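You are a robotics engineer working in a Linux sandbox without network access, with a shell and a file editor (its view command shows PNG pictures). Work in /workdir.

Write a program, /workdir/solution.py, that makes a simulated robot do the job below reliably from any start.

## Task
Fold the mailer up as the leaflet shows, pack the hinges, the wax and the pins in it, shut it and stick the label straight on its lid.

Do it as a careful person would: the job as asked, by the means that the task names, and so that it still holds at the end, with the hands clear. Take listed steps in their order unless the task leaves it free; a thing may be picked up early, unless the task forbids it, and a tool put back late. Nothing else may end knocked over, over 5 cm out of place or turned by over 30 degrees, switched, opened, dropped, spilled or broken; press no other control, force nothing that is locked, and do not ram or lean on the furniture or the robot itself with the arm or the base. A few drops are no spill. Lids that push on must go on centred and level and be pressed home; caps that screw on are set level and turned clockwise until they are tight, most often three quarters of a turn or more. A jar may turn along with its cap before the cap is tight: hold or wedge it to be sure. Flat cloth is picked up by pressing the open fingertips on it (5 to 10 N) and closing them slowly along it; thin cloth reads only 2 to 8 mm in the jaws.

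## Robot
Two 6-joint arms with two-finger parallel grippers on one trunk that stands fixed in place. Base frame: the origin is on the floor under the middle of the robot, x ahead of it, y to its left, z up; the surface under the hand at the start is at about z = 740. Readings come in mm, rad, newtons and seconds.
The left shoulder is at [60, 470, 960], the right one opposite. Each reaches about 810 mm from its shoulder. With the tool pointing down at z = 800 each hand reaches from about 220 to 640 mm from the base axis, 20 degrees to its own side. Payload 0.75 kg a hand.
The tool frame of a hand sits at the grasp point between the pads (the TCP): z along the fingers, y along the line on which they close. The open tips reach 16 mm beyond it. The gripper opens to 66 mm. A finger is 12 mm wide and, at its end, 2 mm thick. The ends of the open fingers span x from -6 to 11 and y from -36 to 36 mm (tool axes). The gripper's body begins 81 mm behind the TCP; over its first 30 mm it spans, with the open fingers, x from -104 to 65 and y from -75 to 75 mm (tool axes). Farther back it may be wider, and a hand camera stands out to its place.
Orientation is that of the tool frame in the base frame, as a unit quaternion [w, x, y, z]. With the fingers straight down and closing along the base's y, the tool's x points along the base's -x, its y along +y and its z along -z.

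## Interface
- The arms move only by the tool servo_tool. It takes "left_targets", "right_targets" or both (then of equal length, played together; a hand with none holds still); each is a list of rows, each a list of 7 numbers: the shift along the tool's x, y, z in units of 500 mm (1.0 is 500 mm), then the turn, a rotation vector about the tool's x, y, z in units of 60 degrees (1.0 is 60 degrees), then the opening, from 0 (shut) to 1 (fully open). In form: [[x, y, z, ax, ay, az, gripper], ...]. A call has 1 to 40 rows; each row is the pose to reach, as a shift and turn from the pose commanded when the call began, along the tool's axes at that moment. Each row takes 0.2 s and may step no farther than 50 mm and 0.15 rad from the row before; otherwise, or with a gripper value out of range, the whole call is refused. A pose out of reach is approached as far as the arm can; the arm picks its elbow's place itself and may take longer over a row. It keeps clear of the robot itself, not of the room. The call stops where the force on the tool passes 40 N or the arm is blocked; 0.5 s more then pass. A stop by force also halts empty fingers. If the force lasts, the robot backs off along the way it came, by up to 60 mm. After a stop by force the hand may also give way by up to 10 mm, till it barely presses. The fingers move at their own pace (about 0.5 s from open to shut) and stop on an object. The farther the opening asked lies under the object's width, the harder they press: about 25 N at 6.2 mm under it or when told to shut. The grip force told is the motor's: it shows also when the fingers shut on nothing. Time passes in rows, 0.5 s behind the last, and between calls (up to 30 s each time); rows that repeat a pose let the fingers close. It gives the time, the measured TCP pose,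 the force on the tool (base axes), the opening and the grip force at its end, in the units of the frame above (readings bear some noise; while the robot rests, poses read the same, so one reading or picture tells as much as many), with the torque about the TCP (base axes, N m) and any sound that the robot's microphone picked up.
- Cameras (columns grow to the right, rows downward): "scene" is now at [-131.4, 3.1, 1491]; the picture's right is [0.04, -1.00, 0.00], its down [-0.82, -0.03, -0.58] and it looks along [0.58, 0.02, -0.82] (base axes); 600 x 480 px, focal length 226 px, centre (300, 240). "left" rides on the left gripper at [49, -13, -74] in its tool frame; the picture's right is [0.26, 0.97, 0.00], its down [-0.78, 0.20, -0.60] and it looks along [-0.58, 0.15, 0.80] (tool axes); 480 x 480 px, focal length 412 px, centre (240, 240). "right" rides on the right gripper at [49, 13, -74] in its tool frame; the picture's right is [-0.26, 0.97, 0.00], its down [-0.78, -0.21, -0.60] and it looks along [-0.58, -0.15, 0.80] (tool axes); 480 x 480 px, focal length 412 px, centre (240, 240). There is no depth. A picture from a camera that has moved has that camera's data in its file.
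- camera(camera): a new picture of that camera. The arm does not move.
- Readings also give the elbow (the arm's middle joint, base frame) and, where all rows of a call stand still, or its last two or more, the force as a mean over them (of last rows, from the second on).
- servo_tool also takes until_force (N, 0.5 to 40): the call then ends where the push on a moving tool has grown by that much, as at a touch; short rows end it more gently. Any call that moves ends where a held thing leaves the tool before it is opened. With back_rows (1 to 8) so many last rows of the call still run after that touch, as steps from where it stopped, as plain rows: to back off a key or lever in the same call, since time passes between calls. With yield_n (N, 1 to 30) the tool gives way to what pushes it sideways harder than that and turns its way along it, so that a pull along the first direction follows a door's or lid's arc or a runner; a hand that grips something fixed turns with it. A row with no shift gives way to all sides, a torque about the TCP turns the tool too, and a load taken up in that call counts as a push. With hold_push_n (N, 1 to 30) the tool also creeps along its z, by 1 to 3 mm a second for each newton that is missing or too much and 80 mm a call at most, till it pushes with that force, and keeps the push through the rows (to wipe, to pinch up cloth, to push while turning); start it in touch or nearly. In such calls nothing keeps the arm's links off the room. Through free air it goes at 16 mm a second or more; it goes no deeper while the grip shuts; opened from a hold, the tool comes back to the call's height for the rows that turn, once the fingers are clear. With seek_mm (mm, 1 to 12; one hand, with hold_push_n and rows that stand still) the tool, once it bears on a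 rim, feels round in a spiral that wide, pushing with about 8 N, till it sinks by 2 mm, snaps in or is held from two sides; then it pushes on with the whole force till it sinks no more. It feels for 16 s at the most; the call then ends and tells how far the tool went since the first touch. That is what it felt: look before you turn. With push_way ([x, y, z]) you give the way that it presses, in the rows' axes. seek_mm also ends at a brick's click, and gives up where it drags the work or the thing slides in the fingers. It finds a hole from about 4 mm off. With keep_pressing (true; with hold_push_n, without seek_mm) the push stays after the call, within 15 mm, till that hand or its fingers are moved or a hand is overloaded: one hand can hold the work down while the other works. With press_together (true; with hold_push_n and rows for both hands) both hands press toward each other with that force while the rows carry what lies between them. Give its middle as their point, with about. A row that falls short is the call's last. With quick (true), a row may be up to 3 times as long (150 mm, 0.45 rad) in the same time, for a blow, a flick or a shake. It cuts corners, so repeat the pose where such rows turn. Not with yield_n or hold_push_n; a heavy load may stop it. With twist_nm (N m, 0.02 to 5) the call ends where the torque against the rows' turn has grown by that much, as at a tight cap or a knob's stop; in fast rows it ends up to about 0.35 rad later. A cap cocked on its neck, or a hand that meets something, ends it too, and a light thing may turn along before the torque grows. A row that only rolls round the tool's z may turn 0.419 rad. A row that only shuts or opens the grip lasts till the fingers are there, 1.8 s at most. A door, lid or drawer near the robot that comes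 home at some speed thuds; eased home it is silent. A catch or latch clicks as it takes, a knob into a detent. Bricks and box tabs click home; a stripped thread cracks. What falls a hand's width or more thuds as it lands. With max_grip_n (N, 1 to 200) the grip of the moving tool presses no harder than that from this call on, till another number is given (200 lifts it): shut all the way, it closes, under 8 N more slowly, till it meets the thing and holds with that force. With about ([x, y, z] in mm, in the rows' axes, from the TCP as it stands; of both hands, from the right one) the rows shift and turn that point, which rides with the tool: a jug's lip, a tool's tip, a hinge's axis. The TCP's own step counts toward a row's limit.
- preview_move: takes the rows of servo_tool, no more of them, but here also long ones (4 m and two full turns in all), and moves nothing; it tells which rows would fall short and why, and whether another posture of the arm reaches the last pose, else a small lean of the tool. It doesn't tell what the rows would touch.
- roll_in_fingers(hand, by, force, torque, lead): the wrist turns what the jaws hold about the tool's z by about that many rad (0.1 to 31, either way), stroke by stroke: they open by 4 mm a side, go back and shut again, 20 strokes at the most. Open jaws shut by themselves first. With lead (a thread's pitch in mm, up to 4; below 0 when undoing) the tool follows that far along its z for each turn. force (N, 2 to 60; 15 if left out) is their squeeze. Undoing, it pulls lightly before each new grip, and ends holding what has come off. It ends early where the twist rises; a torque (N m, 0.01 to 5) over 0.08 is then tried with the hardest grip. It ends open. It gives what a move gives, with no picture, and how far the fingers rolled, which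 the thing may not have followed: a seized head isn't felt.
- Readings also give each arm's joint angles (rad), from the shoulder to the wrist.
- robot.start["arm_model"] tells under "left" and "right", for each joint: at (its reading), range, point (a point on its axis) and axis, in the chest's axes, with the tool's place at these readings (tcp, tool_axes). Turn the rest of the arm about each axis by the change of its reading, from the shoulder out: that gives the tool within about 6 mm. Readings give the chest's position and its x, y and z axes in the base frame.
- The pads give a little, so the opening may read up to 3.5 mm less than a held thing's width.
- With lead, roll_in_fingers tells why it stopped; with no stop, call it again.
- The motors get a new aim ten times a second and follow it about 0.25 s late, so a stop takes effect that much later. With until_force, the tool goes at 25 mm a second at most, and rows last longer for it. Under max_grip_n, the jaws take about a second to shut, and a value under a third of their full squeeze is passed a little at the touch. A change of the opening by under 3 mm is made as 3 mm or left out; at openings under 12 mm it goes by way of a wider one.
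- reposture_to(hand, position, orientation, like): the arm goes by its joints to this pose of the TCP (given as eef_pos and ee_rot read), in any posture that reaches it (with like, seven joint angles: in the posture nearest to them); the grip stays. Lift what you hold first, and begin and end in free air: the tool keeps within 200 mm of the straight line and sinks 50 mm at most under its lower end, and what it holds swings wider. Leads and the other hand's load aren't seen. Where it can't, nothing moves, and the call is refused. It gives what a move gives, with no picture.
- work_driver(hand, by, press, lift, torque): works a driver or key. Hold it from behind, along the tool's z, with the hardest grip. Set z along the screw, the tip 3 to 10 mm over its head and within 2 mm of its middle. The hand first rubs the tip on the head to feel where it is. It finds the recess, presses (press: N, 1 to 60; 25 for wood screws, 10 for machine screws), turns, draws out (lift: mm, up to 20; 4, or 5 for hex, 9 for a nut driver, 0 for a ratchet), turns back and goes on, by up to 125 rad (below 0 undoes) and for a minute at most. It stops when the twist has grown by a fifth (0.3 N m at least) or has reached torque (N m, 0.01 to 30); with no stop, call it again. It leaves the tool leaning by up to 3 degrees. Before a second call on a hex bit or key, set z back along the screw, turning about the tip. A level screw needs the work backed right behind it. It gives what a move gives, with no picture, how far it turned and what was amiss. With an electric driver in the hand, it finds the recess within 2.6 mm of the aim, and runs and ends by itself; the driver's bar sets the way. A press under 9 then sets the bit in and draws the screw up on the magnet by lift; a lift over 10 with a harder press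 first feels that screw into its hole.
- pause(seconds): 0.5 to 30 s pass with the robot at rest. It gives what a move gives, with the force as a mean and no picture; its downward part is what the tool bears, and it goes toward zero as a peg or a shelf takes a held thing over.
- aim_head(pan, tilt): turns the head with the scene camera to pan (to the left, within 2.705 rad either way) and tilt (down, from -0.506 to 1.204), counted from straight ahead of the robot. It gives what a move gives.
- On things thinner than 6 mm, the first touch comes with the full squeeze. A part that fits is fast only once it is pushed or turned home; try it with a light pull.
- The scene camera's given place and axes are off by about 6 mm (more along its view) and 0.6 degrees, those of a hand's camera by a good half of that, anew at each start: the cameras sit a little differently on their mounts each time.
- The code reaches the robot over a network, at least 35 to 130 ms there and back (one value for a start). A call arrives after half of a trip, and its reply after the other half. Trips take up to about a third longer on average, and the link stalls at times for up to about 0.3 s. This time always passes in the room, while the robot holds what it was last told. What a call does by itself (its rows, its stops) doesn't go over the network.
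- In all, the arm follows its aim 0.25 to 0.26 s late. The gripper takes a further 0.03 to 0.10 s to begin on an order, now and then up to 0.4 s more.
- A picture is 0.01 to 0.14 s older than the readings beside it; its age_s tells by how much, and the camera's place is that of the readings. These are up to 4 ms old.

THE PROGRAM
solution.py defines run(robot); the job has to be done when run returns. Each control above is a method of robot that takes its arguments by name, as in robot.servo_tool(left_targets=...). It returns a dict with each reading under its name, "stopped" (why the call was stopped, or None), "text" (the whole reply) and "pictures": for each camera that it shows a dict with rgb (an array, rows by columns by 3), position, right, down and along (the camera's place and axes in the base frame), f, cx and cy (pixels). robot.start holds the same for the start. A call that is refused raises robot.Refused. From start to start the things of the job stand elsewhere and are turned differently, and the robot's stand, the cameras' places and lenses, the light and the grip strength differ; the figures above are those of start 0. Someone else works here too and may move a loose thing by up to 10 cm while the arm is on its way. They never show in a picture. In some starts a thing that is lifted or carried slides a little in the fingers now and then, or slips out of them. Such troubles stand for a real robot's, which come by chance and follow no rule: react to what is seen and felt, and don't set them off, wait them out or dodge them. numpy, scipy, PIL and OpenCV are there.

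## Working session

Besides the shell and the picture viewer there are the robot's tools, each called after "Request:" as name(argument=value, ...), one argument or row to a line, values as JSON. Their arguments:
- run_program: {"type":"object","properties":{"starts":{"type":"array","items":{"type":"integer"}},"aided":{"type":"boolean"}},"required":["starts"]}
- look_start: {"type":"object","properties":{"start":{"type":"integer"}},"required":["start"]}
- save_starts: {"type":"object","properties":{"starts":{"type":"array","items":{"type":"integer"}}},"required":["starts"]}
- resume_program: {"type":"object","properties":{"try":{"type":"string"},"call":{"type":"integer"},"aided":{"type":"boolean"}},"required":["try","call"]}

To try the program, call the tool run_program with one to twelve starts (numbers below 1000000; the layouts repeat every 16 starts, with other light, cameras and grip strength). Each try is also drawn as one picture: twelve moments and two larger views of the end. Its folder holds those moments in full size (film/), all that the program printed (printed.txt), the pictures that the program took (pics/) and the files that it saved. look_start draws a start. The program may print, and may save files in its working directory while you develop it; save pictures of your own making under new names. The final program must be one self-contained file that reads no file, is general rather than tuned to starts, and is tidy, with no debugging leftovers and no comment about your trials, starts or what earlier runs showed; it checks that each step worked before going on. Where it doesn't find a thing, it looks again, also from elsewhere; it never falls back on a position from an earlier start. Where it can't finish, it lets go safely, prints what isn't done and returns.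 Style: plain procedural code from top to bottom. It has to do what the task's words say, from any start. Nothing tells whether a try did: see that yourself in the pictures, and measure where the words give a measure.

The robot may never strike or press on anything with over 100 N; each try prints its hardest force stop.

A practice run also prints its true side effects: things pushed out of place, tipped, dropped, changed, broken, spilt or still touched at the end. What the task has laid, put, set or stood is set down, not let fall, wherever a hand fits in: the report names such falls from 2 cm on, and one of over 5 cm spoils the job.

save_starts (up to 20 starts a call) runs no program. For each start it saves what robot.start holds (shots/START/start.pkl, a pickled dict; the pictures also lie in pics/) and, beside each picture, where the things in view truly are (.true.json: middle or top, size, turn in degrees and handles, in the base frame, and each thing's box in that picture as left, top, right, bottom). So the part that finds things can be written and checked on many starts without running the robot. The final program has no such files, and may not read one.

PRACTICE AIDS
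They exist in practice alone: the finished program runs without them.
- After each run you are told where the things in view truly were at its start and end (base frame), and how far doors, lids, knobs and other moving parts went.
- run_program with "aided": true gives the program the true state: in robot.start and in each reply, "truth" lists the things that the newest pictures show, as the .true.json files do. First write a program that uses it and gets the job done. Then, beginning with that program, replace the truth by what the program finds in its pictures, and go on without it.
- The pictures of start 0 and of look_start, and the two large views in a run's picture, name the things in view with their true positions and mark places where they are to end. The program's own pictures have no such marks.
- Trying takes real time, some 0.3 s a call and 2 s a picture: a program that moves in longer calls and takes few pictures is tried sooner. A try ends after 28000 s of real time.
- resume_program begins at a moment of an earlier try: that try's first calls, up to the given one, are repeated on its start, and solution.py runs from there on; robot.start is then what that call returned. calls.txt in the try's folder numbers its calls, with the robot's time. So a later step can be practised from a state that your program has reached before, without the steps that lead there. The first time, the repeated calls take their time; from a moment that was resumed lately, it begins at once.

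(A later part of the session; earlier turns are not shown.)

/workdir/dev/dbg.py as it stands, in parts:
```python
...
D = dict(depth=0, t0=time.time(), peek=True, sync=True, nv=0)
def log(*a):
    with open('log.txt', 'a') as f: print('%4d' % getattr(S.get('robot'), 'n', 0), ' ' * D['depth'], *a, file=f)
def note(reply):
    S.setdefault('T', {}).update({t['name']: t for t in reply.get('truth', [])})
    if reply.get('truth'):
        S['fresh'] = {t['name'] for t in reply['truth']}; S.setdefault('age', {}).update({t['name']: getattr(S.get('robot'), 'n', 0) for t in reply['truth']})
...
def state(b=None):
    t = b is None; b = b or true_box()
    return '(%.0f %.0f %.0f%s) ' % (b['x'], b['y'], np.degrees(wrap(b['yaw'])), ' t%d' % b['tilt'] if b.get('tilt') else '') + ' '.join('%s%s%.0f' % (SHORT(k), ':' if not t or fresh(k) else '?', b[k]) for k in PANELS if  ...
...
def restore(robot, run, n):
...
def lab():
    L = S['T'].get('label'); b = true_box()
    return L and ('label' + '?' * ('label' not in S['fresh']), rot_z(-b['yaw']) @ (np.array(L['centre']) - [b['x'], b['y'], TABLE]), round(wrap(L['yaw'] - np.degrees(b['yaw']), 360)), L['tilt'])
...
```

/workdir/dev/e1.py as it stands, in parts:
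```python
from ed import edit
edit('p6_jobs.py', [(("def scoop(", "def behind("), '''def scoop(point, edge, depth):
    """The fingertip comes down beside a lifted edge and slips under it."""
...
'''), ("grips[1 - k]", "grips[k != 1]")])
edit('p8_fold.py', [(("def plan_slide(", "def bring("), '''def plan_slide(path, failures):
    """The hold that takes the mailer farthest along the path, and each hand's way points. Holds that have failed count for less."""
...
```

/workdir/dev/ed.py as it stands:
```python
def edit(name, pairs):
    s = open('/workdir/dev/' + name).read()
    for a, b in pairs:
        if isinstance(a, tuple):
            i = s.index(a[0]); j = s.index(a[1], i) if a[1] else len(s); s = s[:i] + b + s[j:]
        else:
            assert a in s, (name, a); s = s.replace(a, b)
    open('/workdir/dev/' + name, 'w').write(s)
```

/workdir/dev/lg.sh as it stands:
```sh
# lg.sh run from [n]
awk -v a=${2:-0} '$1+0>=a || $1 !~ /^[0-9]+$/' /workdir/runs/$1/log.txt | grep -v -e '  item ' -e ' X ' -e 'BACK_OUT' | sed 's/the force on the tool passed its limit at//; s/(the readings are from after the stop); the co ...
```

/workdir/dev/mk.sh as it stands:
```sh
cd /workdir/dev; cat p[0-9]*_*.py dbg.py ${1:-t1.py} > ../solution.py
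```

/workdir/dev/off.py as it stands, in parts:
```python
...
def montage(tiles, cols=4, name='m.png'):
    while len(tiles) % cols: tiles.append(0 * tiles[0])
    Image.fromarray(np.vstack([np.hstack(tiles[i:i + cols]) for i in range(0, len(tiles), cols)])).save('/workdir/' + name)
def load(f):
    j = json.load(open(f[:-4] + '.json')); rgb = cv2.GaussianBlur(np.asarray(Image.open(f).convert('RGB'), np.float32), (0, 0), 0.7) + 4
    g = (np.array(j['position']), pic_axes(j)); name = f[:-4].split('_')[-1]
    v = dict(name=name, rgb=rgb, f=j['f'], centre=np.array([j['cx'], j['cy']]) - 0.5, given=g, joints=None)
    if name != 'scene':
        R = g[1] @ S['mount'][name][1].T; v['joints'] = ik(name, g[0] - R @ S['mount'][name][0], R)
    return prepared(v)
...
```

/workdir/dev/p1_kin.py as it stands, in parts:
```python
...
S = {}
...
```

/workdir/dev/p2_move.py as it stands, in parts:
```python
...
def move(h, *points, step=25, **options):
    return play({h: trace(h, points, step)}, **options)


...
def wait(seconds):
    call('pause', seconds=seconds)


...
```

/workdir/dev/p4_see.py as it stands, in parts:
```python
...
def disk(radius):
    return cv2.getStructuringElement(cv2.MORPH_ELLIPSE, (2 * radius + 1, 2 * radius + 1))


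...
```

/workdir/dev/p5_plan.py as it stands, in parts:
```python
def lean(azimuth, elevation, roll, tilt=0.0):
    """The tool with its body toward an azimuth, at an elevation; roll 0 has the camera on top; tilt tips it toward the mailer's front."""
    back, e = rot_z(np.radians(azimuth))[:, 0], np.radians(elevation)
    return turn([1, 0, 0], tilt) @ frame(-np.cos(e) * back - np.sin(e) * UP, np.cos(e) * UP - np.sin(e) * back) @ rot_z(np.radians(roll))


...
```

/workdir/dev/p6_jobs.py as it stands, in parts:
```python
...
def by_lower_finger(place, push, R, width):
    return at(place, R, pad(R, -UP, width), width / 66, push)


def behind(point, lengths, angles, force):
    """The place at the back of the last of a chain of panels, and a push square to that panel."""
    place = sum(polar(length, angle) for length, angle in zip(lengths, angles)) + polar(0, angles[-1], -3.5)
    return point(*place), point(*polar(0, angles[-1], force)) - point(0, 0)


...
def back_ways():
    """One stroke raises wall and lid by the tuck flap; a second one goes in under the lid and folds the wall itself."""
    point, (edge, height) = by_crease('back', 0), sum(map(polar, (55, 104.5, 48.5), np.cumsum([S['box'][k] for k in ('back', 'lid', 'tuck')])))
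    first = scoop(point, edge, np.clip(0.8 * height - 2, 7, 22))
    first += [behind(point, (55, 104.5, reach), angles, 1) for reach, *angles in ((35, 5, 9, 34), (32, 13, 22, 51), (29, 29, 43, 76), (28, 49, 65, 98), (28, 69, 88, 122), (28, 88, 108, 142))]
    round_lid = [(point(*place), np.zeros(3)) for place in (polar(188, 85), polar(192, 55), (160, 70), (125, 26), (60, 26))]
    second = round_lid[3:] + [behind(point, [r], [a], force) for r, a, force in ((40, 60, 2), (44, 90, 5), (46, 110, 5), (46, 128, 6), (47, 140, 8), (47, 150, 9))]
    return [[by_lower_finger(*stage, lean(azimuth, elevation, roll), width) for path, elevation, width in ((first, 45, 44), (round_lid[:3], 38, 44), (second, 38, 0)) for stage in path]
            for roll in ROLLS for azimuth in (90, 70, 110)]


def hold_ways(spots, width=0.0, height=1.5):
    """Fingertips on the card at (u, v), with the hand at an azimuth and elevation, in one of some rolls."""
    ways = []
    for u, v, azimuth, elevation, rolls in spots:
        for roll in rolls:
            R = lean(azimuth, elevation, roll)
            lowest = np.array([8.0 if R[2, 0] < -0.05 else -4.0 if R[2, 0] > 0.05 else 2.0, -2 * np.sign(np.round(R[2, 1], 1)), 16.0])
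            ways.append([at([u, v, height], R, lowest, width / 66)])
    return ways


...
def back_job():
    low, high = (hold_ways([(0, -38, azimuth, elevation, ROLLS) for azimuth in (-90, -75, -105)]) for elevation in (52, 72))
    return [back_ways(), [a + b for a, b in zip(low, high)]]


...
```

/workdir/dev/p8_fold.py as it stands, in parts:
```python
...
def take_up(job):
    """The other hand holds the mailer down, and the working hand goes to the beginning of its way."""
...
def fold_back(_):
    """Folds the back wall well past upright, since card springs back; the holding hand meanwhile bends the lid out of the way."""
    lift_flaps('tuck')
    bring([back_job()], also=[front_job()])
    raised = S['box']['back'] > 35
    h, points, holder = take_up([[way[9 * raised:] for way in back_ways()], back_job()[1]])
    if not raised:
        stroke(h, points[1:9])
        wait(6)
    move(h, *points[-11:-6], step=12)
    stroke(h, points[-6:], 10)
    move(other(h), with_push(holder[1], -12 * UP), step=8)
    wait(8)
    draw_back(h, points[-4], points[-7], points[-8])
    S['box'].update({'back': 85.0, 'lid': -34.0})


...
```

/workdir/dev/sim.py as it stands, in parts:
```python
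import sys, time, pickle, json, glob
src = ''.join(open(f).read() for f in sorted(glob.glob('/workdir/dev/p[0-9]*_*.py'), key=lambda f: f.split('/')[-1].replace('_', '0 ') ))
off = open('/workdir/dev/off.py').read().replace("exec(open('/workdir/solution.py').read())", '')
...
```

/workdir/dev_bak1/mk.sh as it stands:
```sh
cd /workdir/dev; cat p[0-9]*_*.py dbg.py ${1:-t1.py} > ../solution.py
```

```bash
cd /workdir; sh dev/lg.sh 110_start5 150 | grep -v -e ' end ' -e route; echo; sh dev/lg.sh 110_start2 150 | grep -v -e ' end ' -e route; sed -n '265,268p' runs/110_start7/calls.txt | cut -c1-200; ls runs/110_start7 | head -30
```

```text
 151 seen l [-9.3 -3.3 -0.3] [0.9, 0.8] (433 102 -180) front:17 
 153 slide pins 13 l r 10/21 [425. 60. 105.]
 173 seen l [-9.5 -1.6 -0.7] [0.9, 0.9] (430 60 110) front:17 
 176 slide pins 15 l r 12/12 [410. 30. 22.5]
 199 seen l [-7.7 -2.1 -0.5] [1.0, 0.6] (412 38 35) front:17 
 199 by left 0.65
 215 seen l [-8.1 -1.9 -0.1] [0.9, 0.7] (414 37 35) front:17 tuck:22 
 215 FOLD_BACK ['back'] t=575
 218 slide pins 15 l r 2/2 [410. 30. 22.5]
 239 seen l [-8. -1.9 0. ] [0.9, 0.8] (414 35 21) front:17 tuck:22 
 241 by left 0.58
 258 stroke 1N l e [-1 1 0] F [-2 6 0] g 43 1 (413 33 21) front:17 back:95 lid:10 tuck:27
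 261 ! row 5 (left hand): the arm was blocked (hand on something outside); the commanded pose is now the measured one []
 275 seen l [-10.3 -2.3 0.2] [0.9, 0.9] (440 3 11) front:17 back:23 lid:10 tuck:18 
 275 FOLD_BACK ['back'] t=747
 278 slide jaws 10 l 3/3 [410. 30. 22.5]
 283 grip l 2.1 21.3
 292 seen l [-9. -2.9 -0.3] [0.9, 0.9] (419 31 23) front:17 back:23 lid:10 tuck:18 
 295 by left 0.60
 313 stroke 0N l e [ 1 2 -2] F [-3 7 1] g 44 0 (419 29 23) front:17 back:89 lid:21 tuck:19
 316 ! row 2 (right hand): 40 N []
 330 seen l [-12.6 -6.4 -0.1] [0.9] (465 -25 16 t11) front:17 back:11 lid:6 tuck:19 
 330 FOLD_BACK ['back'] t=902
 333 slide pins 18 l r 6/6 [395. 45. 22.5]
 353 seen l [-7.4 -2.4 -0.1] [1.0, 0.9] (396 51 21) front:17 back:8 lid:5 tuck:19 
 353 by left 0.58
 373 stroke 1N l e [1 0 0] F [-2 5 -1] g 44 0 (396 49 21) front:17 back:90 lid:20 tuck:21
 376 ! row 4 (left hand): 40 N []
 390 seen l [-9.2 -2.6 -0. ] [0.8, 0.8] (449 -16 15) front:17 back:10 lid:6 tuck:20 
 390 FOLD_BACK ['back'] t=1077
 393 slide pins 18 l r 4/4 [410. 30. 22.5]
 413 seen l [-4.8 -7.5 0.3] [0.9, 0.8] (417 40 22 t8) front:17 back:8 lid:5 tuck:20 
 413 by left 0.65
 433 stroke 1N l e [ 0 2 -1] F [-2 5 0] g 44 0 (417 38 22) front:17 back:91 lid:20 tuck:19
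 436 ! row 3 (left hand): the arm was blocked; the commanded pose is now the measured one []
 450 seen l [-9.7 -3.4 -0.1] [0.8, 0.9] (466 -19 14) front:17 back:10 lid:6 tuck:20 
 452 END t=1257 (466 -19 14) front:17 back:10 lid:6 tuck:20 ('label', array([ -98.6, -221.7, 75. ]), -120, 0)

 163 cal 0.44 [0, 0, 0, 0, 14, 0] [ 0.1 0.6 -0.1 0.6 -0.4 -3.2] [-3. -0.8 1.1] [-2.7 -2. 2.6]
 166 label [ 489.8 -281.9 -54.7] (array([-3.2, 2.1]), np.float64(0.3)) 8
 171 seen l [-6.3 -1.5 -0.5] [1.0, 0.9] (408 73 -159) 
 171 PINCH_UP ['tuck', 'front'] t=412
 171 by left 0.69
 187 seen l [-6.7 -2.4 -0.5] [0.9, 0.8] (409 71 -159) front:7 
 187 PINCH_UP ['tuck', 'front'] t=448
 187 by left 0.72
 203 seen l [-6.1 -1.5 -0.2] [0.9, 0.9] (410 68 -159) front:20 
 203 PINCH_UP ['tuck'] t=491
 206 slide pins 3 l r 4/6 [410. 75. 172.5]
 228 seen l [-6. -1.1 0.1] [0.9, 0.9] (414 50 -177) front:20 
 230 slide pins 14 l r 2/4 [410. 60. 172.5]
 247 seen l [-6.4 -2.2 -0.1] [0.9, 0.9] (416 64 172) front:20 
 249 by right 0.61
 268 seen l [-5.9 -1.7 -0.2] [0.9, 0.9] (415 65 172) front:20 tuck:20 
 268 FOLD_BACK ['back'] t=668
 271 slide pins 12 l r 2/24 [ 410. 75. -180.]
 289 seen l [-6.1 -1.6 -0.4] [0.9, 0.9] (411 73 -179) front:20 tuck?20 
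 291 slide pins 2 l r 16/22 [395. 60. -60.]
 303 ! row 10 (right hand): 40 N []
 317 seen l [-6.2 -1.6 -0.5] [1.0, 0.9] (382 84 -129) front:20 tuck:20 
 320 slide pins 2 l r 10/16 [395. 60. -60.]
 343 seen l [-5.9 -1.4 -0.2] [0.9, 0.9] (395 60 -67) front:20 tuck:20 
 345 slide pins 4 l r 7/7 [395. 60. -15.]
 367 seen l [-6.1 -1.1 -0.3] [0.8, 1.0] (401 68 -21) front:20 tuck:20 
 367 by left 0.67
 388 stroke 1N l e [-2 -2 -1] F [-7 4 0] g 44 0 (400 66 -21) front:20 back:96 lid:10 tuck:24
 390 ! row 35 (left hand): the arm was blocked; the commanded pose is now the measured one []
 404 seen l [-6.3 -2. -0.2] [0.9, 0.9] (402 61 -23) front:20 back:20 tuck:20 
 404 FOLD_BACK ['back'] t=1044
 407 by left 0.73
 425 stroke 1N l e [ 1 1 -2] F [-7 2 1] g 44 0 (401 59 -23) front:20 back:98 lid:8 tuck:20
 427 ! row 35 (left hand): the arm was blocked; the commanded pose is now the measured one []
 441 seen l [-5.7 -1. -0.5] [0.8, 0.9] (401 54 -24) front:20 back:21 tuck:20 
 441 FOLD_BACK ['back'] t=1151
 444 by left 0.77
 466 stroke 1N l e [ 2 1 -1] F [1 1 1] g 44 0 (401 53 -24) front:20 back:98 lid:7 tuck:20
 468 ! row 35 (left hand): the arm was blocked; the commanded pose is now the measured one []
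 482 seen l [-5.9 -1.1 0.2] [0.9, 0.9] (402 50 -26) front:20 back:21 tuck:20 
 482 FOLD_BACK ['back'] t=1260
 485 by left 0.81
 505 stroke 2N l e [ 1 2 -1] F [-5 2 0] g 44 1 (402 50 -26) front:20 back:99 lid:7 tuck:20
 507 ! row 36 (left hand): the arm was blocked; the commanded pose is now the measured one []
 521 seen l [-6.5 -1.6 -0.6] [0.9, 0.9] (403 46 -26) front:20 back:24 tuck:20 
 522 END t=1376 (403 46 -26) front:20 back:24 tuck:20 ('label', array([ 225.6, -257.1, 75. ]), -29, 0)
265 690.5 s camera
266 696.3 s servo_tool
267 696.4 s camera
268 705.4 s servo_tool
calls.txt
film
film.png
log.txt
mark_0.pkl
mark_115.pkl
mark_158.pkl
mark_174.pkl
mark_267.pkl
mark_291.pkl
mark_305.pkl
mark_346.pkl
mark_360.pkl
mark_38.pkl
mark_385.pkl
mark_399.pkl
mark_422.pkl
mark_436.pkl
pics
printed.txt
solution.py
views_0158.pkl
views_0174.pkl
views_0202.pkl
views_0225.pkl
views_0250.pkl
views_0267.pkl
views_0305.pkl
views_0322.pkl
views_0360.pkl
```

```bash
cd /workdir/runs/110_start5; ls pics | grep scene | grep png | tr '\n' ' '; sed -n '252,266p' calls.txt; cat ../../dev/mont.py; ls film
```

```text
000_scene.png 010_scene.png 053_scene.png 054_scene.png 062_scene.png 067_scene.png 072_scene.png 094_scene.png 132_scene.png 133_scene.png 160_scene.png 184_scene.png 209_scene.png 254_scene.png 278_scene.png 296_scene.png 317_scene.png 335_scene.png 354_scene.png 375_scene.png 416_scene.png 437_scene.png 478_scene.png 252 671.7 s servo_tool
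253 673.5 s servo_tool
254 675.7 s servo_tool
255 677.9 s servo_tool
256 680.1 s servo_tool
257 682.2 s servo_tool
258 682.3 s camera
259 688.9 s pause
260 696.8 s servo_tool
261 698.2 s servo_tool
262 699.0 s servo_tool
263 701.1 s servo_tool
264 702.1 s servo_tool
265 702.9 s reposture_to
266 710.0 s servo_tool
import sys
from PIL import Image, ImageDraw
import glob, os
# mont.py out cols scale flip files...
out=sys.argv[1]; cols=int(sys.argv[2]); sc=float(sys.argv[3]); flip=int(sys.argv[4]); fs=sys.argv[5:]
ims=[Image.open(f).convert('RGB') for f in fs]
ims=[im.rotate(180) if flip and 'scene' not in f else im for im,f in zip(ims,fs)]
ims=[im.resize((int(im.width*sc),int(im.height*sc)),Image.LANCZOS) for im in ims]
w=max(i.width for i in ims); h=max(i.height for i in ims)
W=Image.new('RGB',(w*cols,h*((len(ims)+cols-1)//cols)))
for i,im in enumerate(ims):
    d=ImageDraw.Draw(im); d.rectangle((0,0,90,12),fill=(0,0,0)); d.text((2,1),os.path.basename(fs[i])[:-4],fill=(255,255,0))
    W.paste(im,((i%cols)*w,(i//cols)*h))
W.save(out)
00_0s.png
01_62s.png
02_109s.png
03_155s.png
04_251s.png
05_366s.png
06_581s.png
07_682s.png
08_793s.png
09_900s.png
10_1067s.png
11_1233s.png
```

```bash
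cd /workdir/dev; cat > /tmp/e.py <<'E'
import sys; sys.path.insert(0,'/workdir/dev')
from ed import edit
edit('p6_jobs.py', [(("    round_lid = [", "def hold_ways"), """    off_flap, under_lid = ([(point(*place), np.zeros(3)) for place in places] for places in (((40, 188), (160, 175), (220, 110)), ((212, 50), (125, 26), (60, 26))))
    second = under_lid + [behind(point, [r], [a], force) for r, a, force in ((40, 60, 2), (44, 90, 5), (46, 110, 5), (46, 128, 6), (47, 140, 8), (47, 150, 9))]
    return [[by_lower_finger(*stage, lean(azimuth, elevation, roll), width) for path, elevation, width in ((first + off_flap, 45, 44), (second, 38, 0)) for stage in path]
            for roll in ROLLS for azimuth in (90, 70, 110)]


""")])
edit('p8_fold.py', [("""    raised = S['box']['back'] > 35
    h, points, holder = take_up([[way[9 * raised:] for way in back_ways()], back_job()[1]])
""", """    raised = S['box']['back'] > 17
    h, points, holder = take_up([[way[12 * raised:] for way in back_ways()], back_job()[1]])
"""), ("""        wait(6)
    move(h, *points[-11:-6], step=12)
""", """        wait(6)
        move(h, *points[9:13], step=18)
    move(h, *points[-8:-6], step=12)
""")])
s = open('dbg.py').read()
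if 'def go_on' not in s:
    s += '''def go_on(robot, options):
    """options: (try, call, keyword of the line of run to begin with)"""
    import glob
    for name, n, word in options:
        line = open(glob.glob('/workdir/runs/%s*' % name)[0] + '/calls.txt').read().split('\\n')[n - 1].split()
        if abs(float(line[1]) - robot.start['t']) < 0.3: break
    else: raise Exception('no such moment %s' % robot.start['t'])
    restore(robot, name, n); note(robot.start); log('RESUME', name, n)
    src = open('/workdir/dev/p99_run.py').read(); body = src[src.index('    try:'):].split('\\n')
    k = next(i for i, l in enumerate(body) if word in l)
    try: exec('if 1:\\n' + '\\n'.join(body[:1] + body[k:]), dict(globals(), robot=robot))
    except Exception: log(traceback.format_exc()); raise
    log('END t=%d' % (time.time() - D['t0']), state() if S.get('T') else '', lab() if S.get('T') else '')
'''
    open('dbg.py', 'w').write(s)
E
python /tmp/e.py; cat > t1.py <<'E'
def run(robot): go_on(robot, [('110_start7', 267, 'fold_back'), ('110_start5', 215, 'fold_back'), ('110_start2', 367, 'fold_back')])
E
sh mk.sh; head -3 ../runs/110_start7/calls.txt; python sim.py 7 0
```

```text
1 0.8 s servo_tool
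2 1.6 s reposture_to
3 7.0 s servo_tool
7 46s 11 v517/435 pinL7 p~(425,30,-8) p>(410,30,23) pinL5 bacL6 froR6 j>(425,-30,38) pinR3 j>(365,75,105) pinL6 earR5 j>(395,15,75) earL2 earL7 j~(410,0,-60) j>(425,-15,-105) earL3 squR0 rolL6 j~(395,-60,158) j>(395,-60,90) rolL3 j>(395,150,150) pack winR8 winR8 j>(380,0,53) tucR4 tucR4 preR1 lab5 <moL5
0 41s 10 v938/287 pinL9 p>(380,0,23) pinL5 p>(365,75,-8) bacL5 froR6 j>(380,30,-105) pinR5 j>(365,15,-83) pinL7 earL7 j>(380,15,83) earL3 earL5 j~(395,60,-173) j>(350,45,-105) earL2 squL0 rolL7 j~(380,-45,105) rolL8 j>(395,150,150) pack winR8 winR8 j>(380,15,38) tucR7 tucR5 preR3 lab7 <moL4
```

```bash
cd /workdir/dev; cat >> dbg.py <<'E'
_work = work
def work(what, left, action, tries=4, needed=True):
    return _work(what, left, action, min(tries, len(left()) + D.get('spare', 9)), needed)
E
cat > t1.py <<'E'
D['spare'] = 2
def run(robot): go_on(robot, [('110_start7', 267, 'fold_back'), ('110_start5', 215, 'fold_back'), ('110_start2', 367, 'fold_back')])
E
sh mk.sh
```

```text
(no output)
```

Request:
resume_program(
  try="110_start7",
  call=267,
  aided=true,
)

```text
start 7: the program ran to its end; ended at 1940 s after 534 calls; force stops 0; side effects: none; picture: runs/111_start7/film.png
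truly, at the start (base frame, mm): mailer middle [365.0, 29.0, 741.0], turned -107.0 degrees; hinges middle [320.0, 397.0, 753.0], turned -41.0 degrees; mailer inside top [369.0, 28.0, 743.0], turned -107.0 degrees; wax middle [482.0, 465.0, 750.0], turned -83.0 degrees; pins middle [619.0, 186.0, 752.0], turned 80.0 degrees; label middle [417.0, -301.0, 815.0], turned -75.0 degrees; mailer left inner wall middle [420.0, 207.0, 741.0], turned to 0.0 degrees (shut 90.0, open 0.0); mailer left wall top middle [411.0, 179.0, 741.0], turned to 0.0 degrees (shut 90.0, open 0.0); mailer left front ear middle [324.0, 166.0, 741.0], turned to -0.0 degrees (shut 90.0, open 0.0); mailer left outer wall middle [402.0, 149.0, 741.0], turned to -0.0 degrees (shut 90.0, open 0.0); mailer right front ear middle [253.0, -61.0, 741.0], turned to -0.0 degrees (shut 90.0, open 0.0); mailer right outer wall middle [327.0, -92.0, 741.0], turned to -0.0 degrees (shut 90.0, open 0.0); mailer front wall middle [287.0, 53.0, 741.0], turned to 0.0 degrees (shut 90.0, open 0.0); mailer right wall top middle [318.0, -121.0, 741.0], turned to 0.0 degrees (shut 90.0, open 0.0); mailer left back ear middle [477.0, 118.0, 741.0], turned to 0.0 degrees (shut 90.0, open 0.0); mailer right inner wall middle [309.0, -150.0, 741.0], turned to 0.0 degrees (shut 90.0, open 0.0)
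truly, at the end (base frame, mm): mailer middle [447.0, 160.0, 741.0], turned 90.0 degrees; hinges middle [528.0, 582.0, 753.0], turned 0.0 degrees; mailer inside top [443.0, 160.0, 743.0], turned 90.0 degrees; wax middle [444.0, 161.0, 753.0], turned -180.0 degrees; pins middle [619.0, 186.0, 752.0], turned 80.0 degrees; label middle [417.0, -301.0, 815.0], turned -75.0 degrees; mailer right lid wing middle [362.0, 266.0, 841.0], turned to 0.0 degrees (shut 90.0, open 0.0); mailer tuck flap middle [331.0, 159.0, 908.0], turned to 22.7 degrees (shut 90.0, open 0.0); mailer right wall top middle [446.0, 255.0, 797.0], turned to 87.5 degrees (shut 90.0, open 0.0); mailer lid middle [364.0, 159.0, 841.0], turned to -32.2 degrees (shut 90.0, open 0.0); mailer right back ear middle [415.0, 255.0, 768.0], turned to 89.5 degrees (shut 90.0, open 0.0); label feeder middle [464.0, -288.0, 777.0], turned -75.0 degrees; mailer right inner wall middle [446.0, 251.0, 770.0], turned to 91.7 degrees (shut 90.0, open 0.0)
truly, parts that move: mailer left inner wall turns from 90 (shut) to 0 (open) degrees: 0 at the start, -0.1 to 104.8 on the way, 93.3 at the end; mailer left wall top turns from 90 (shut) to 0 (open) degrees: 0 at the start, -1.2 to 98.2 on the way, 85.9 at the end; mailer left front ear turns from 90 (shut) to 0 (open) degrees: -0 at the start, -25.4 to 145.3 on the way, 89.5 at the end; mailer left outer wall turns from 90 (shut) to 0 (open) degrees: -0 at the start, -0.1 to 90.5 on the way, 89.5 at the end; mailer right front ear turns from 90 (shut) to 0 (open) degrees: -0 at the start, -25.4 to 149.4 on the way, 89.5 at the end; mailer right outer wall turns from 90 (shut) to 0 (open) degrees: -0 at the start, -0.1 to 91.7 on the way, 89.5 at the end; mailer front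 wall turns from 90 (shut) to 0 (open) degrees: 0 at the start, 0 to 145.4 on the way, 89.3 at the end; mailer right wall top turns from 90 (shut) to 0 (open) degrees: 0 at the start, -0.1 to 87.6 on the way, 87.5 at the end
Not done, from this step on: the wax cannot be found
```

Request:
resume_program(
  try="110_start5",
  call=215,
  aided=true,
)

```text
start 5: the program ran to its end; ended at 2172 s after 658 calls; force stops 0; side effects: none; picture: runs/112_start5/film.png
truly, at the start (base frame, mm): mailer middle [440.0, 143.0, 741.0], turned -162.0 degrees; hinges middle [358.0, 380.0, 753.0], turned 4.0 degrees; mailer inside top [441.0, 139.0, 743.0], turned -162.0 degrees; wax middle [607.0, 484.0, 750.0], turned -135.0 degrees; pins middle [469.0, 517.0, 752.0], turned -40.0 degrees; label middle [424.0, -258.0, 815.0], turned -106.0 degrees; mailer right inner wall middle [262.0, 84.0, 741.0], turned to -0.0 degrees (shut 90.0, open 0.0); mailer right wall top middle [291.0, 94.0, 741.0], turned to -0.0 degrees (shut 90.0, open 0.0); mailer right back ear middle [352.0, 30.0, 741.0], turned to 0.0 degrees (shut 90.0, open 0.0); mailer right outer wall middle [320.0, 103.0, 741.0], turned to -0.0 degrees (shut 90.0, open 0.0); mailer right lid wing middle [389.0, -45.0, 741.0], turned to 0.0 degrees (shut 90.0, open 0.0); mailer right front ear middle [302.0, 182.0, 741.0], turned to -0.0 degrees (shut 90.0, open 0.0); mailer back wall middle [465.0, 65.0, 741.0], turned to -0.0 degrees (shut 90.0, open 0.0); mailer lid middle [490.0, -11.0, 741.0], turned to -0.0 degrees (shut 90.0, open 0.0); mailer front wall middle [414.0, 220.0, 741.0], turned to 0.0 degrees (shut 90.0, open 0.0); mailer tuck flap middle [514.0, -83.0, 741.0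], turned to -0.0 degrees (shut 90.0, open 0.0)
truly, at the end (base frame, mm): mailer middle [356.0, -45.0, 741.0], turned 91.0 degrees; hinges middle [406.0, 615.0, 753.0], turned 0.0 degrees; mailer inside top [352.0, -45.0, 743.0], turned 91.0 degrees; wax middle [607.0, 484.0, 750.0], turned -135.0 degrees; pins middle [469.0, 517.0, 752.0], turned -40.0 degrees; label middle [424.0, -258.0, 815.0], turned -106.0 degrees; mailer left lid wing middle [260.0, -153.0, 837.0], turned to 0.1 degrees (shut 90.0, open 0.0); mailer left inner wall middle [359.0, -231.0, 747.0], turned to 12.6 degrees (shut 90.0, open 0.0); label feeder middle [470.0, -271.0, 777.0], turned -106.0 degrees
truly, parts that move: mailer right inner wall turns from 90 (shut) to 0 (open) degrees: -0 at the start, -16.7 to 111.8 on the way, 27.1 at the end; mailer right wall top turns from 90 (shut) to 0 (open) degrees: -0 at the start, -0.2 to 122 on the way, 64.1 at the end; mailer right back ear turns from 90 (shut) to 0 (open) degrees: 0 at the start, -21.5 to 144.2 on the way, 85.4 at the end; mailer right outer wall turns from 90 (shut) to 0 (open) degrees: -0 at the start, -0.1 to 92.8 on the way, 17.7 at the end; mailer right lid wing turns from 90 (shut) to 0 (open) degrees: 0 at the start, 0 to 0.1 on the way, 0.1 at the end; mailer right front ear turns from 90 (shut) to 0 (open) degrees: -0 at the start, -1.5 to 144 on the way, 84.4 at the end; mailer back wall turns from 90 (shut) to 0 (open) degrees: -0 at the start, -0 to 144 on the way, 78.7 at the end; mailer lid turns from 90 (shut) to 0 (open) degrees: -0 at the start, -53.6 to 14.9 on the way, -26.8 at the end
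Not done, from this step on: a side wall does not lock
```

```bash
cd /workdir; ls -dl --time-style=full-iso runs/11[1-9]*/solution.py runs/11[1-9]*/log.txt
```

```text
-rw-r--r-- 1 agent agent   5644 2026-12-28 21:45:33.685857285 +0000 runs/111_start7/log.txt
-rw-r--r-- 1 agent agent 102790 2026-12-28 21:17:33.897853418 +0000 runs/111_start7/solution.py
-rw-r--r-- 1 agent agent   6625 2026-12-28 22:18:32.612151843 +0000 runs/112_start5/log.txt
-rw-r--r-- 1 agent agent 102790 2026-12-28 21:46:28.917701200 +0000 runs/112_start5/solution.py
```

```bash
cd /workdir; sh dev/lg.sh 111_start7 0 | grep -v -e ' end ' -e route; echo; sh dev/lg.sh 112_start5 0 | grep -v -e ' end ' -e route
```

```text
 267 RESUME 110_start7 267
 267 FOLD_BACK ['back'] t=504
 267 by left 0.68
 288 stroke 1N l e [ 0 0 -1] F [-1 4 1] g 46 0 (415 24 24) front:18 back:97 lid:10 tuck:26
 300 stroke 10N l e [ 0 2 -1] F [-4 17 17] g 0 26 (418 20 24) front:18 back:144 lid:-33 tuck:23 be-:-19 be+:-19
 309 seen r [0.8 2.4 0.1] [0.8, 0.9] (419 20 24) front:18 back:82 lid:-28 tuck:20 be-:-11 be+:-11 
 309 FOLD_FRONT ['front'] t=616
 309 by right 0.68
 335 stroke 8N r e [0 3 2] F [-7 -3 10] g 44 0 (419 22 25) front:144 back:81 lid?-28 tuck?20 fe-:-23 be-:-11 fe+:-23 be+:-11
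 346 seen r [0.1 2.4 0.2] [0.8, 0.8] (418 23 25) front:86 back:81 lid:-28 tuck:20 fe-:-11 be-:-11 fe+?-11 be+?-11 
 346 PINCH_UP ['inner-', 'inner+'] t=702
 349 slide jaws 24 l 3/3 [410. -15. 45.]
 351 grip l 2.0 17.9
 363 seen r [ 0.2 3.2 -0. ] [0.8, 0.7] (407 -15 45) front:86 back:82 lid:-28 tuck:19 fe-:-11 be-:-11 fe+?-11 be+:-11 
 363 by right 0.31
 379 seen r [-0.7 3. 0.4] [0.8, 0.9] (410 -11 45) front:86 back:81 lid:-28 tuck:19 fe-:-11 be-:-11 i-:18 fe+:-11 be+:-11 
 379 PINCH_UP ['inner+'] t=781
 382 slide jaws 24 l 8/8 [365. 60. 105.]
 387 grip l 2.0 17.8
 398 seen l [-0.2 1.9 0. ] [0.8, 0.9] (370 61 105) front:86 back:79 lid:-28 tuck:21 fe-?-11 be-:-11 i-?18 fe+:-11 be+:-11 
 398 by left 0.62
 414 seen l [-0.6 2.4 -0. ] [0.8, 0.9] (372 59 105) front:86 back:79 lid:-28 tuck:21 fe-:-11 be-:-11 i-?18 fe+:-11 be+:-11 i+:16 
 414 FOLD_EAR ['back ear-', 'front ear-', 'back ear+', 'front ear+'] t=859
 417 slide jaws 24 l 2/2 [365. 90. 97.5]
 422 grip l 2.2 13.9
 431 seen l [-0.1 1.9 0.1] [0.8, 0.9] (368 87 97) front:86 back:79 lid:-30 tuck:22 fe-?-11 be-:-11 i-?18 fe+:-11 be+:-11 i+:16 
 431 by right 0.48
 449 stroke 2N r e [2 2 0] F [-3 4 2] g 0 0 (368 87 97) front:86 back:72 lid?-30 tuck?22 fe-:-11 be-:152 i-:18 fe+:-11 be+:-11 i+?16
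 457 seen l [-0. 2.6 0.2] [0.7, 0.9] (367 88 97) front:86 back:72 lid:-30 tuck:22 fe-?-11 be-:91 i-:18 fe+:-11 be+:-11 i+:16 
 457 FOLD_EAR ['front ear-', 'back ear+', 'front ear+'] t=962
 457 by right 0.68
 479 stroke 2N r e [-1 -2 1] F [-2 2 1] g 0 26 (367 88 97) front:77 back:72 lid?-30 tuck?22 fe-:145 be-:91 i-:18 fe+:-11 be+:-11 i+?16
 488 seen l [-0.3 3.7 0.2] [0.7, 0.8] (367 89 97) front:77 back:72 lid:-30 tuck:22 fe-:86 be-:91 i-?18 fe+:-11 be+:-11 i+:16 
 488 FOLD_EAR ['back ear+', 'front ear+'] t=1039
 491 slide jaws 24 l 8/8 [410. 0. 82.5]
 496 grip l 2.2 12.7
 507 seen r [ 0.3 2.8 -0.2] [0.7, 0.9] (412 -4 83) front:77 back:74 lid:-32 tuck:23 fe-:86 be-:91 i-:18 fe+?-11 be+:-11 i+?16 
 507 by left 0.28
 525 stroke 2N l e [ 0 1 -2] F [3 4 3] g 0 23 (412 -4 83) front:77 back:74 lid?-32 tuck?23 fe-:86 be-:91 i-?18 fe+:-11 be+:150 i+:16
 533 seen r [ 0.6 3.2 -0.3] [0.8, 0.8] (411 -5 83) front:77 back:74 lid:-32 tuck:23 fe-:86 be-:91 i-:18 fe+:-11 be+:89 i+:16 
 533 FOLD_EAR ['front ear+'] t=1151
 533 by left 0.54
 556 stroke 3N l e [ 0 -3 1] F [0 0 2] g 0 26 (411 -5 83) front:76 back:74 lid?-32 tuck?23 fe-:86 be-:91 i-?18 fe+:146 be+:89 i+:16
 567 seen l [-0.3 2.7 0.2] [0.7, 0.7] (410 -7 82) front:76 back:74 lid:-32 tuck:23 fe-:86 be-:91 i-?18 fe+:84 be+:89 i+:16 
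 567 SQUARE_UP ['front', 'back'] t=1235
 567 by left 0.00
 581 seen r [-0.9 4. -0. ] [0.9, 0.9] (410 -7 83) front:87 back:82 lid:-32 tuck:23 fe-:86 be-:91 i-:18 fe+:69 be+:72 i+:16 
 581 ROLL_SIDE ['-', '+'] t=1264
 581 by left 0.93
 605 stroke 6N l e [-2 2 -2] F [1 8 9] g 0 0 (410 -9 82) front:80 back:79 lid?-32 tuck?23 fe-:86 be-:90 i-?18 fe+:94 be+:94 o+:91 t+:38 i+:62
 617 grip r 17.6 30.0
 627 ! None ['heard: click, click']
 635 seen r [-0.1 2.7 0.8] [0.8, 0.9] (407 1 80) front:88 back:87 lid:-32 tuck:23 fe-:86 be-:90 i-:17 i+:92 
 635 ROLL_SIDE ['-'] t=1365
 638 slide jaws 24 l 11/11 [440. 165. 90.]
 643 grip l 2.0 17.5
 653 seen l [-0.3 2.1 0.1] [0.8, 0.8] (443 166 90) front:88 back:88 lid:-34 tuck:23 fe-:86 be-:90 i-?17 i+:92 
 653 by right 0.34
 680 stroke 4N r e [-3 1 -3] F [1 0 1] g 0 24 (444 170 91) front:88 back?88 lid?-34 tuck?23 fe-:89 be-:90 o-:85 t-:62 i-:33 i+:92
 692 grip l 19.4 32.3
 693 ! None ['heard: click, click']
 705 seen l [0.1 2.7 0.4] [0.9, 1.0] (447 160 90) front:89 back:89 lid:-32 tuck:23 i-:93 i+:92 
 705 PACK wax t=1509
 708 shift wax 0.00 0.30 [449.9 162.7 766.9]
 717 grip l 35.4 9.4
 730 item? wax 89.4
 732 item? wax 85.7
 734 item? wax 92.2
 738 item? wax 40.7
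 740 item? wax 67.9
 742 item? wax 44.5
 744 item? wax 2.6
 746 item? wax 102.4
 748 item? wax 76.1
 750 item? wax 103.3
 752 item? wax 86.5
 754 item? wax 81.5
 756 item? wax inf
 758 item? wax inf
 760 item? wax inf
 762 item? wax inf
 764 item? wax inf
 766 item? wax inf
 768 item? wax 11.4
 770 item? wax 99.0
 772 item? wax 83.5
 774 item? wax 55.6
 776 item? wax 103.1
 778 item? wax 79.5
 780 item? wax inf
 782 item? wax 7.9
 784 item? wax 15.4
 786 item? wax 79.9
 788 item? wax 95.6
 790 item? wax 77.9
 792 item? wax 91.8
 794 item? wax 18.6
 796 item? wax 93.0
 798 item? wax 80.6
 801 END t=1679 (447 160 90) front:89 back:89 lid:-32 tuck:23 i-:93 i+:92 ('label', array([-461., 30., 75.]), -165, 0)

 215 RESUME 110_start5 215
 215 FOLD_BACK ['back'] t=432
 218 slide pins 15 l r 2/2 [410. 30. 22.5]
 236 seen l [-8.1 -2.5 -0.6] [1.0, 0.8] (415 36 22) front:17 tuck:22 
 238 by left 0.60
 256 stroke 1N l e [-1 1 -1] F [-2 7 0] g 44 0 (415 34 22) front:17 back:96 lid:10 tuck:27
 269 stroke 8N l e [ 0 3 -1] F [-4 19 16] g 0 16 (416 32 21) front:17 back:143 lid:-29 tuck:23 be-:-17 be+:-17
 278 seen r [-7.8 -1. -0.2] [0.8, 0.8] (416 29 21) front:17 back:81 lid:-25 tuck:18 be-:-8 be+:-8 
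 278 FOLD_FRONT ['front'] t=611
 280 slide jaws 2 l 4/4 [380. 75. 0.]
 284 grip l 2.3 12.9
 295 seen l [-8.6 -2.4 -0.3] [0.8, 0.7] (389 72 1) front?17 back:80 lid:-27 tuck:21 be-:-8 be+:-8 
 295 by right 0.45
 319 stroke 1N r e [2 0 1] F [0 0 2] g 44 0 (390 78 4) front:38 back:80 lid?-27 tuck?21 be-:-8 be+:-8
 328 seen l [-8.3 -3. -0.6] [0.9, 0.7] (389 79 4) front:38 back:80 lid:-27 tuck:21 be-:-8 be+:-8 
 328 FOLD_FRONT ['front'] t=720
 328 by right 0.60
 355 stroke 6N r e [ 2 -2 0] F [-2 -8 2] g 44 1 (389 83 6) front:135 back:79 lid?-27 tuck?21 be-:-8 be+:-8
 364 seen l [-8.4 -2.6 -0.3] [0.9, 0.7] (388 84 6) front:80 back:79 lid:-27 tuck:21 be-:-8 be+:-8 
 364 PINCH_UP ['inner-', 'inner+'] t=799
 367 slide jaws 16 l 15/15 [ 380. 15. -105.]
 373 grip l 2.7 14.0
 384 seen l [-8.8 -2.8 -0.4] [0.7, 1.0] (389 18 -104) front:78 back:73 lid:-28 tuck:21 be-:-8 be+:-8 
 384 by right 0.50
 401 seen l [-9.3 -2.9 0.1] [0.8, 0.9] (394 19 -106) front:78 back:73 lid:-28 tuck:21 be-:-8 be+:-8 i+:17 
 401 PINCH_UP ['inner-'] t=901
 404 slide jaws 0 l 6/6 [410. 15. -67.5]
 410 grip l 2.7 12.8
 421 seen l [-8.6 -2.6 -0.6] [0.8, 0.8] (420 18 -67) front:77 back:73 lid:-28 tuck:21 be-:-8 be+?-8 i+?17 
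 421 by left 0.40
 437 seen l [-8.3 -2.6 -0.6] [0.7, 0.8] (421 17 -67) front:77 back:73 lid:-28 tuck:21 be-:-8 i-:16 be+:-8 i+?17 
 437 FOLD_EAR ['back ear-', 'front ear-', 'back ear+', 'front ear+'] t=981
 440 slide jaws 0 l 6/6 [ 365. 60. -105.]
 446 grip l 2.7 13.4
 457 seen l [-8.3 -2.3 -0.5] [0.7, 0.8] (376 62 -104) front:75 back:70 lid:-29 tuck:21 be-:-8 i-:16 be+?-8 i+?17 
 457 by left 0.33
 479 stroke 1N l e [-2 2 0] F [-1 -4 2] g 0 16 (376 62 -104) front:75 back:71 lid?-29 tuck?21 be-:141 i-:16 be+:-8 i+?17
 490 seen l [-8.5 -2.3 -0.3] [0.8, 0.9] (375 60 -104) front:75 back:71 lid:-29 tuck:21 be-:84 i-:16 be+:-8 i+:17 
 490 FOLD_EAR ['front ear-', 'back ear+', 'front ear+'] t=1119
 490 by left 0.30
 512 stroke 2N l e [-1 -2 -1] F [-1 -4 2] g 0 16 (374 58 -104) front:73 back:71 lid?-29 tuck?21 fe-:143 be-:84 i-:16 be+:-8 i+?17
 523 seen l [-9.5 -3.1 -0.2] [0.7, 0.9] (373 56 -104) front:73 back:71 lid:-29 tuck:21 fe-:85 be-:84 i-:16 be+:-8 i+:17 
 523 FOLD_EAR ['back ear+', 'front ear+'] t=1210
 526 slide jaws 0 l 9/24 [395. 30. -37.5]
 531 grip l 2.7 20.9
 542 seen l [-8.7 -2.6 -0.6] [0.7, 0.8] (405 33 -37) front:73 back:71 lid:-29 tuck:21 fe-:85 be-:84 i-:16 be+?-8 i+?17 
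 544 slide jaws 17 r 14/15 [395. 15. 67.5]
 550 grip r 2.7 12.9
 559 seen r [-8.9 -0.4 0.2] [0.8, 0.8] (403 15 67) front:72 back:70 lid:-29 tuck:21 fe-:85 be-:84 i-:16 be+:-8 i+:17 
 559 by left 0.18
 577 stroke 2N l e [ 2 1 -1] F [2 6 3] g 0 17 (403 14 67) front:72 back:72 lid?-29 tuck?21 fe-:85 be-:84 i-?16 be+:144 i+:17
 585 seen r [-9.2 -1.3 0.3] [0.8, 0.8] (401 12 67) front:72 back:72 lid:-29 tuck:21 fe-:85 be-:84 i-:16 be+:85 i+:17 
 585 FOLD_EAR ['front ear+'] t=1362
 587 slide jaws 24 l 2/2 [395. 30. 82.5]
 592 grip l 2.1 21.4
 601 seen l [-8.6 -2.8 -0.3] [0.7, 0.8] (406 34 83) front:72 back:72 lid:-29 tuck:22 fe-:85 be-:84 i-?16 be+:85 i+:17 
 601 by left 0.49
 623 stroke 3N l e [ 2 -2 1] F [1 2 2] g 0 15 (405 32 83) front:72 back:72 lid?-29 tuck?22 fe-:85 be-:84 i-?16 fe+:142 be+:85 i+:17
 633 seen l [-9.5 -2. -0.2] [0.7, 0.8] (403 28 83) front:72 back:72 lid:-29 tuck:22 fe-:85 be-:84 i-:16 fe+:84 be+:85 i+:17 
 633 SQUARE_UP ['front', 'back'] t=1464
 633 by left 0.00
 641 seen l [-12.4 -3.5 -0.3] [0.8, 1.0] (403 29 83) front:80 back:82 lid:-29 tuck:22 fe-:85 be-:84 i-?16 fe+:71 be+:72 i+:17 
 641 SQUARE_UP ['front'] t=1481
 641 by left 0.00
 652 seen l [-9.1 -2.6 -0.4] [0.8, 0.9] (403 28 83) front:80 back:82 lid:-29 tuck:22 fe-:85 be-:84 i-?16 fe+:70 be+:71 i+:17 
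 652 ROLL_SIDE ['-', '+'] t=1498
 655 slide jaws 24 l 4/4 [350. -15. 90.]
 657 grip l 2.3 13.3
 669 seen r [-8.8 -1.4 -0.2] [0.8, 0.8] (356 -15 90) front:80 back:81 lid:-26 tuck:20 fe-:85 be-:84 i-:16 fe+:70 be+:71 i+?17 
 669 by left 0.49
 691 stroke 4N l e [ 2 2 -2] F [-2 -1 0] g 0 16 (355 -19 89) front:77 back:77 lid?-26 tuck?20 fe-:85 be-:84 i-?16 fe+:88 be+:88 o+:87 t+:59 i+:36
 703 grip r 22.4 21.2
 722 seen r [-10.3 -2. -0.1] [0.8, 0.9] (356 -8 89) front:80 back:82 lid:-26 tuck:20 fe-:85 be-:84 i-:16 fe+:84 be+:85 o+:50 t+:43 i+:62 
 722 ROLL_SIDE ['-', '+'] t=1621
 722 by left 0.51
 745 stroke 2N l e [ 2 -1 -2] F [2 0 2] g 0 17 (355 -12 89) front:80 back:81 lid?-26 tuck?20 fe-:85 be-:84 i-?16 fe+:90 be+:86 o+:59 t+:80 i+:30
 757 grip r 16.0 21.1
 774 seen r [-9.3 -1.1 -0.1] [0.7, 0.9] (367 -43 92) front:75 back:79 lid:-27 tuck:20 fe-:84 be-:84 i-:13 fe+:68 be+:85 o+:38 t+:64 i+:18 
 774 ROLL_SIDE ['-', '+'] t=1710
 774 by left 0.60
 795 stroke 4N l e [2 2 0] F [1 3 9] g 0 16 (367 -43 92) front:75 back:79 lid?-27 tuck?20 fe-:84 be-:84 i-?13 fe+:83 be+:85 o+:58 t+:70 i+:40
 807 grip r 20.3 17.2
 823 seen r [-9.3 -1.1 0.1] [0.8, 0.8] (371 -50 90) front:74 back:78 lid:-27 tuck:20 fe-:84 be-:84 i-:14 fe+:74 be+:80 o+:45 t+:64 i+:27 
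 823 ROLL_SIDE ['-', '+'] t=1807
 823 by left 0.56
 843 stroke 4N l e [2 2 1] F [2 4 8] g 0 16 (371 -50 90) front:74 back:78 lid?-27 tuck?20 fe-:84 be-:84 i-?14 fe+:89 be+:85 o+:55 t+:73 i+:38
 853 grip r 21.3 21.3
 871 seen r [-9.5 -1. -0.4] [0.8, 0.7] (356 -45 91) front:76 back:79 lid:-27 tuck:20 fe-:84 be-:84 i-:13 fe+:84 be+:85 o+:18 t+:64 i+:27 
 873 END t=1922 (356 -45 91) front?76 back:79 lid:-27 tuck:20 fe-:84 be-:84 i-:13 fe+:84 be+:85 o+:18 t+:64 i+:27 ('label', array([-214.2, -64.3, 75. 
```

```bash
cd /workdir/runs/111_start7; ls pics | grep png | tail -45 | tr '\n' ' '; sed -n '725,746p' calls.txt | tr '\n' ';'
```

```text
687_right.png 689_right.png 692_scene.png 705_left.png 707_left.png 734_scene.png 757_left.png 759_left.png 762_left.png 766_left.png 785_left.png 787_left.png 789_left.png 791_scene.png 793_left.png 795_left.png 797_left.png 799_left.png 801_left.png 803_left.png 805_left.png 807_left.png 809_left.png 811_left.png 813_left.png 815_left.png 817_left.png 819_left.png 821_left.png 823_left.png 825_left.png 827_left.png 829_left.png 831_left.png 833_left.png 835_left.png 837_left.png 840_left.png 842_left.png 844_left.png 846_left.png 848_left.png 850_left.png 852_left.png 854_left.png 725 1784.9 s servo_tool;726 1786.5 s servo_tool;727 1787.5 s servo_tool;728 1789.7 s servo_tool;729 1793.8 s servo_tool;730 1793.8 s camera;731 1796.3 s servo_tool;732 1796.5 s camera;733 1799.4 s servo_tool;734 1799.5 s camera;735 1806.9 s servo_tool;736 1807.0 s camera;737 1814.7 s servo_tool;738 1814.8 s camera;739 1817.5 s servo_tool;740 1817.6 s camera;741 1820.0 s servo_tool;742 1820.0 s camera;743 1824.0 s servo_tool;744 1824.1 s camera;745 1827.4 s servo_tool;746 1827.5 s camera;
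```

```bash
cd /workdir/runs/111_start7/pics; python ../../../dev/mont.py /workdir/m.png 3 0.8 0 705_left.png 707_left.png 762_left.png 785_left.png 787_left.png 789_left.png
```

```text
(no output)
```

View /workdir/m.png

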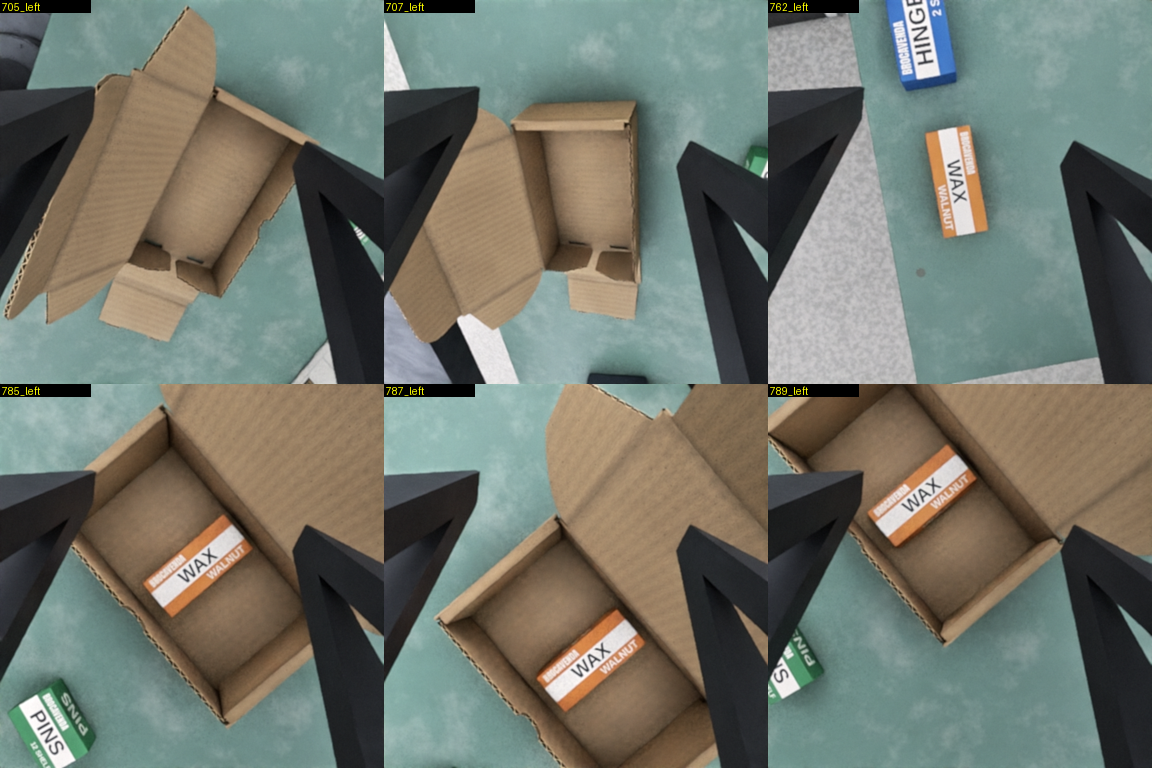

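```bash
cd /workdir/dev; cat > /tmp/a.py <<'E'
exec(open('/workdir/dev/off.py').read())
np.set_printoptions(precision=2, suppress=True, linewidth=200)
restore(NoRobot, '111_start7', 705)
print(S['warmth'], S['green'])
import matplotlib
tiles=[]
for n in (762,785,787):
    v=load('/workdir/runs/111_start7/pics/%d_left.png'%n)
    d=v['red']-v['blue']
    t=np.dstack([(d>0.8)*255,(d>1.0)*255,(d>1.2)*255]).astype(np.uint8)
    tiles.append(t)
    m=cv2.morphologyEx((d>1.15).astype(np.uint8),cv2.MORPH_OPEN,disk(2))>0
    print(np.percentile(v['red'][m],[5,50,95]),np.percentile(v['blue'][m],[5,50,95]),np.percentile(v['light'][m],[5,50,95]))
    m=(d>0.8)&(d<1.0)&(cv2.dilate(m.astype(np.uint8),disk(6))==0)
    if m.any(): print(' card',np.percentile(v['red'][m],[5,50,95]),np.percentile(v['blue'][m],[5,50,95]),np.percentile(v['light'][m],[5,50,95]))
montage(tiles,3)
E
sed -i 's/^import matplotlib$//' /tmp/a.py; python /tmp/a.py
```

```text
{'left': [np.float64(0.4884103164076805), np.float64(0.4912002384662628), np.float64(0.4713675454258919), np.float64(0.478772796690464), np.float64(0.47949356585741043), np.float64(0.455556184053421), np.float64(0.48546379804611206)], 'right': [np.float64(0.5045756474137306), np.float64(0.48505599796772003), np.float64(0.4693516045808792), np.float64(0.4878699779510498), np.float64(0.4653359726071358), np.float64(0.4769095182418823), np.float64(0.463641032576561)], 'scene': [np.float64(0.5207438692450523), np.float64(0.5200216472148895), np.float64(0.5198742896318436), np.float64(0.5199163258075714), np.float64(0.5208682864904404), np.float64(0.520244374871254), np.float64(0.5216413140296936)]} {'left': array([-0.22, -0.03], dtype=float32), 'right': array([-0.26,  0.  ], dtype=float32), 'scene': array([-0.31,  0.  ], dtype=float32)}
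[0.64 0.66 0.67] [-0.61 -0.57 -0.52] [142.77 147.74 152.93]
 card [0.53 0.57 0.61] [-0.38 -0.31 -0.26] [126.57 149.68 162.51]
[0.68 0.74 0.79] [-0.61 -0.54 -0.46] [ 85.75 135.77 147.62]
 card [0.49 0.52 0.57] [-0.39 -0.33 -0.29] [ 42.7   71.19 101.84]
[0.71 0.76 0.85] [-0.66 -0.59 -0.47] [ 54.12 131.7  145.96]
 card [0.49 0.52 0.56] [-0.4  -0.34 -0.3 ] [42.82 69.73 96.93]
```

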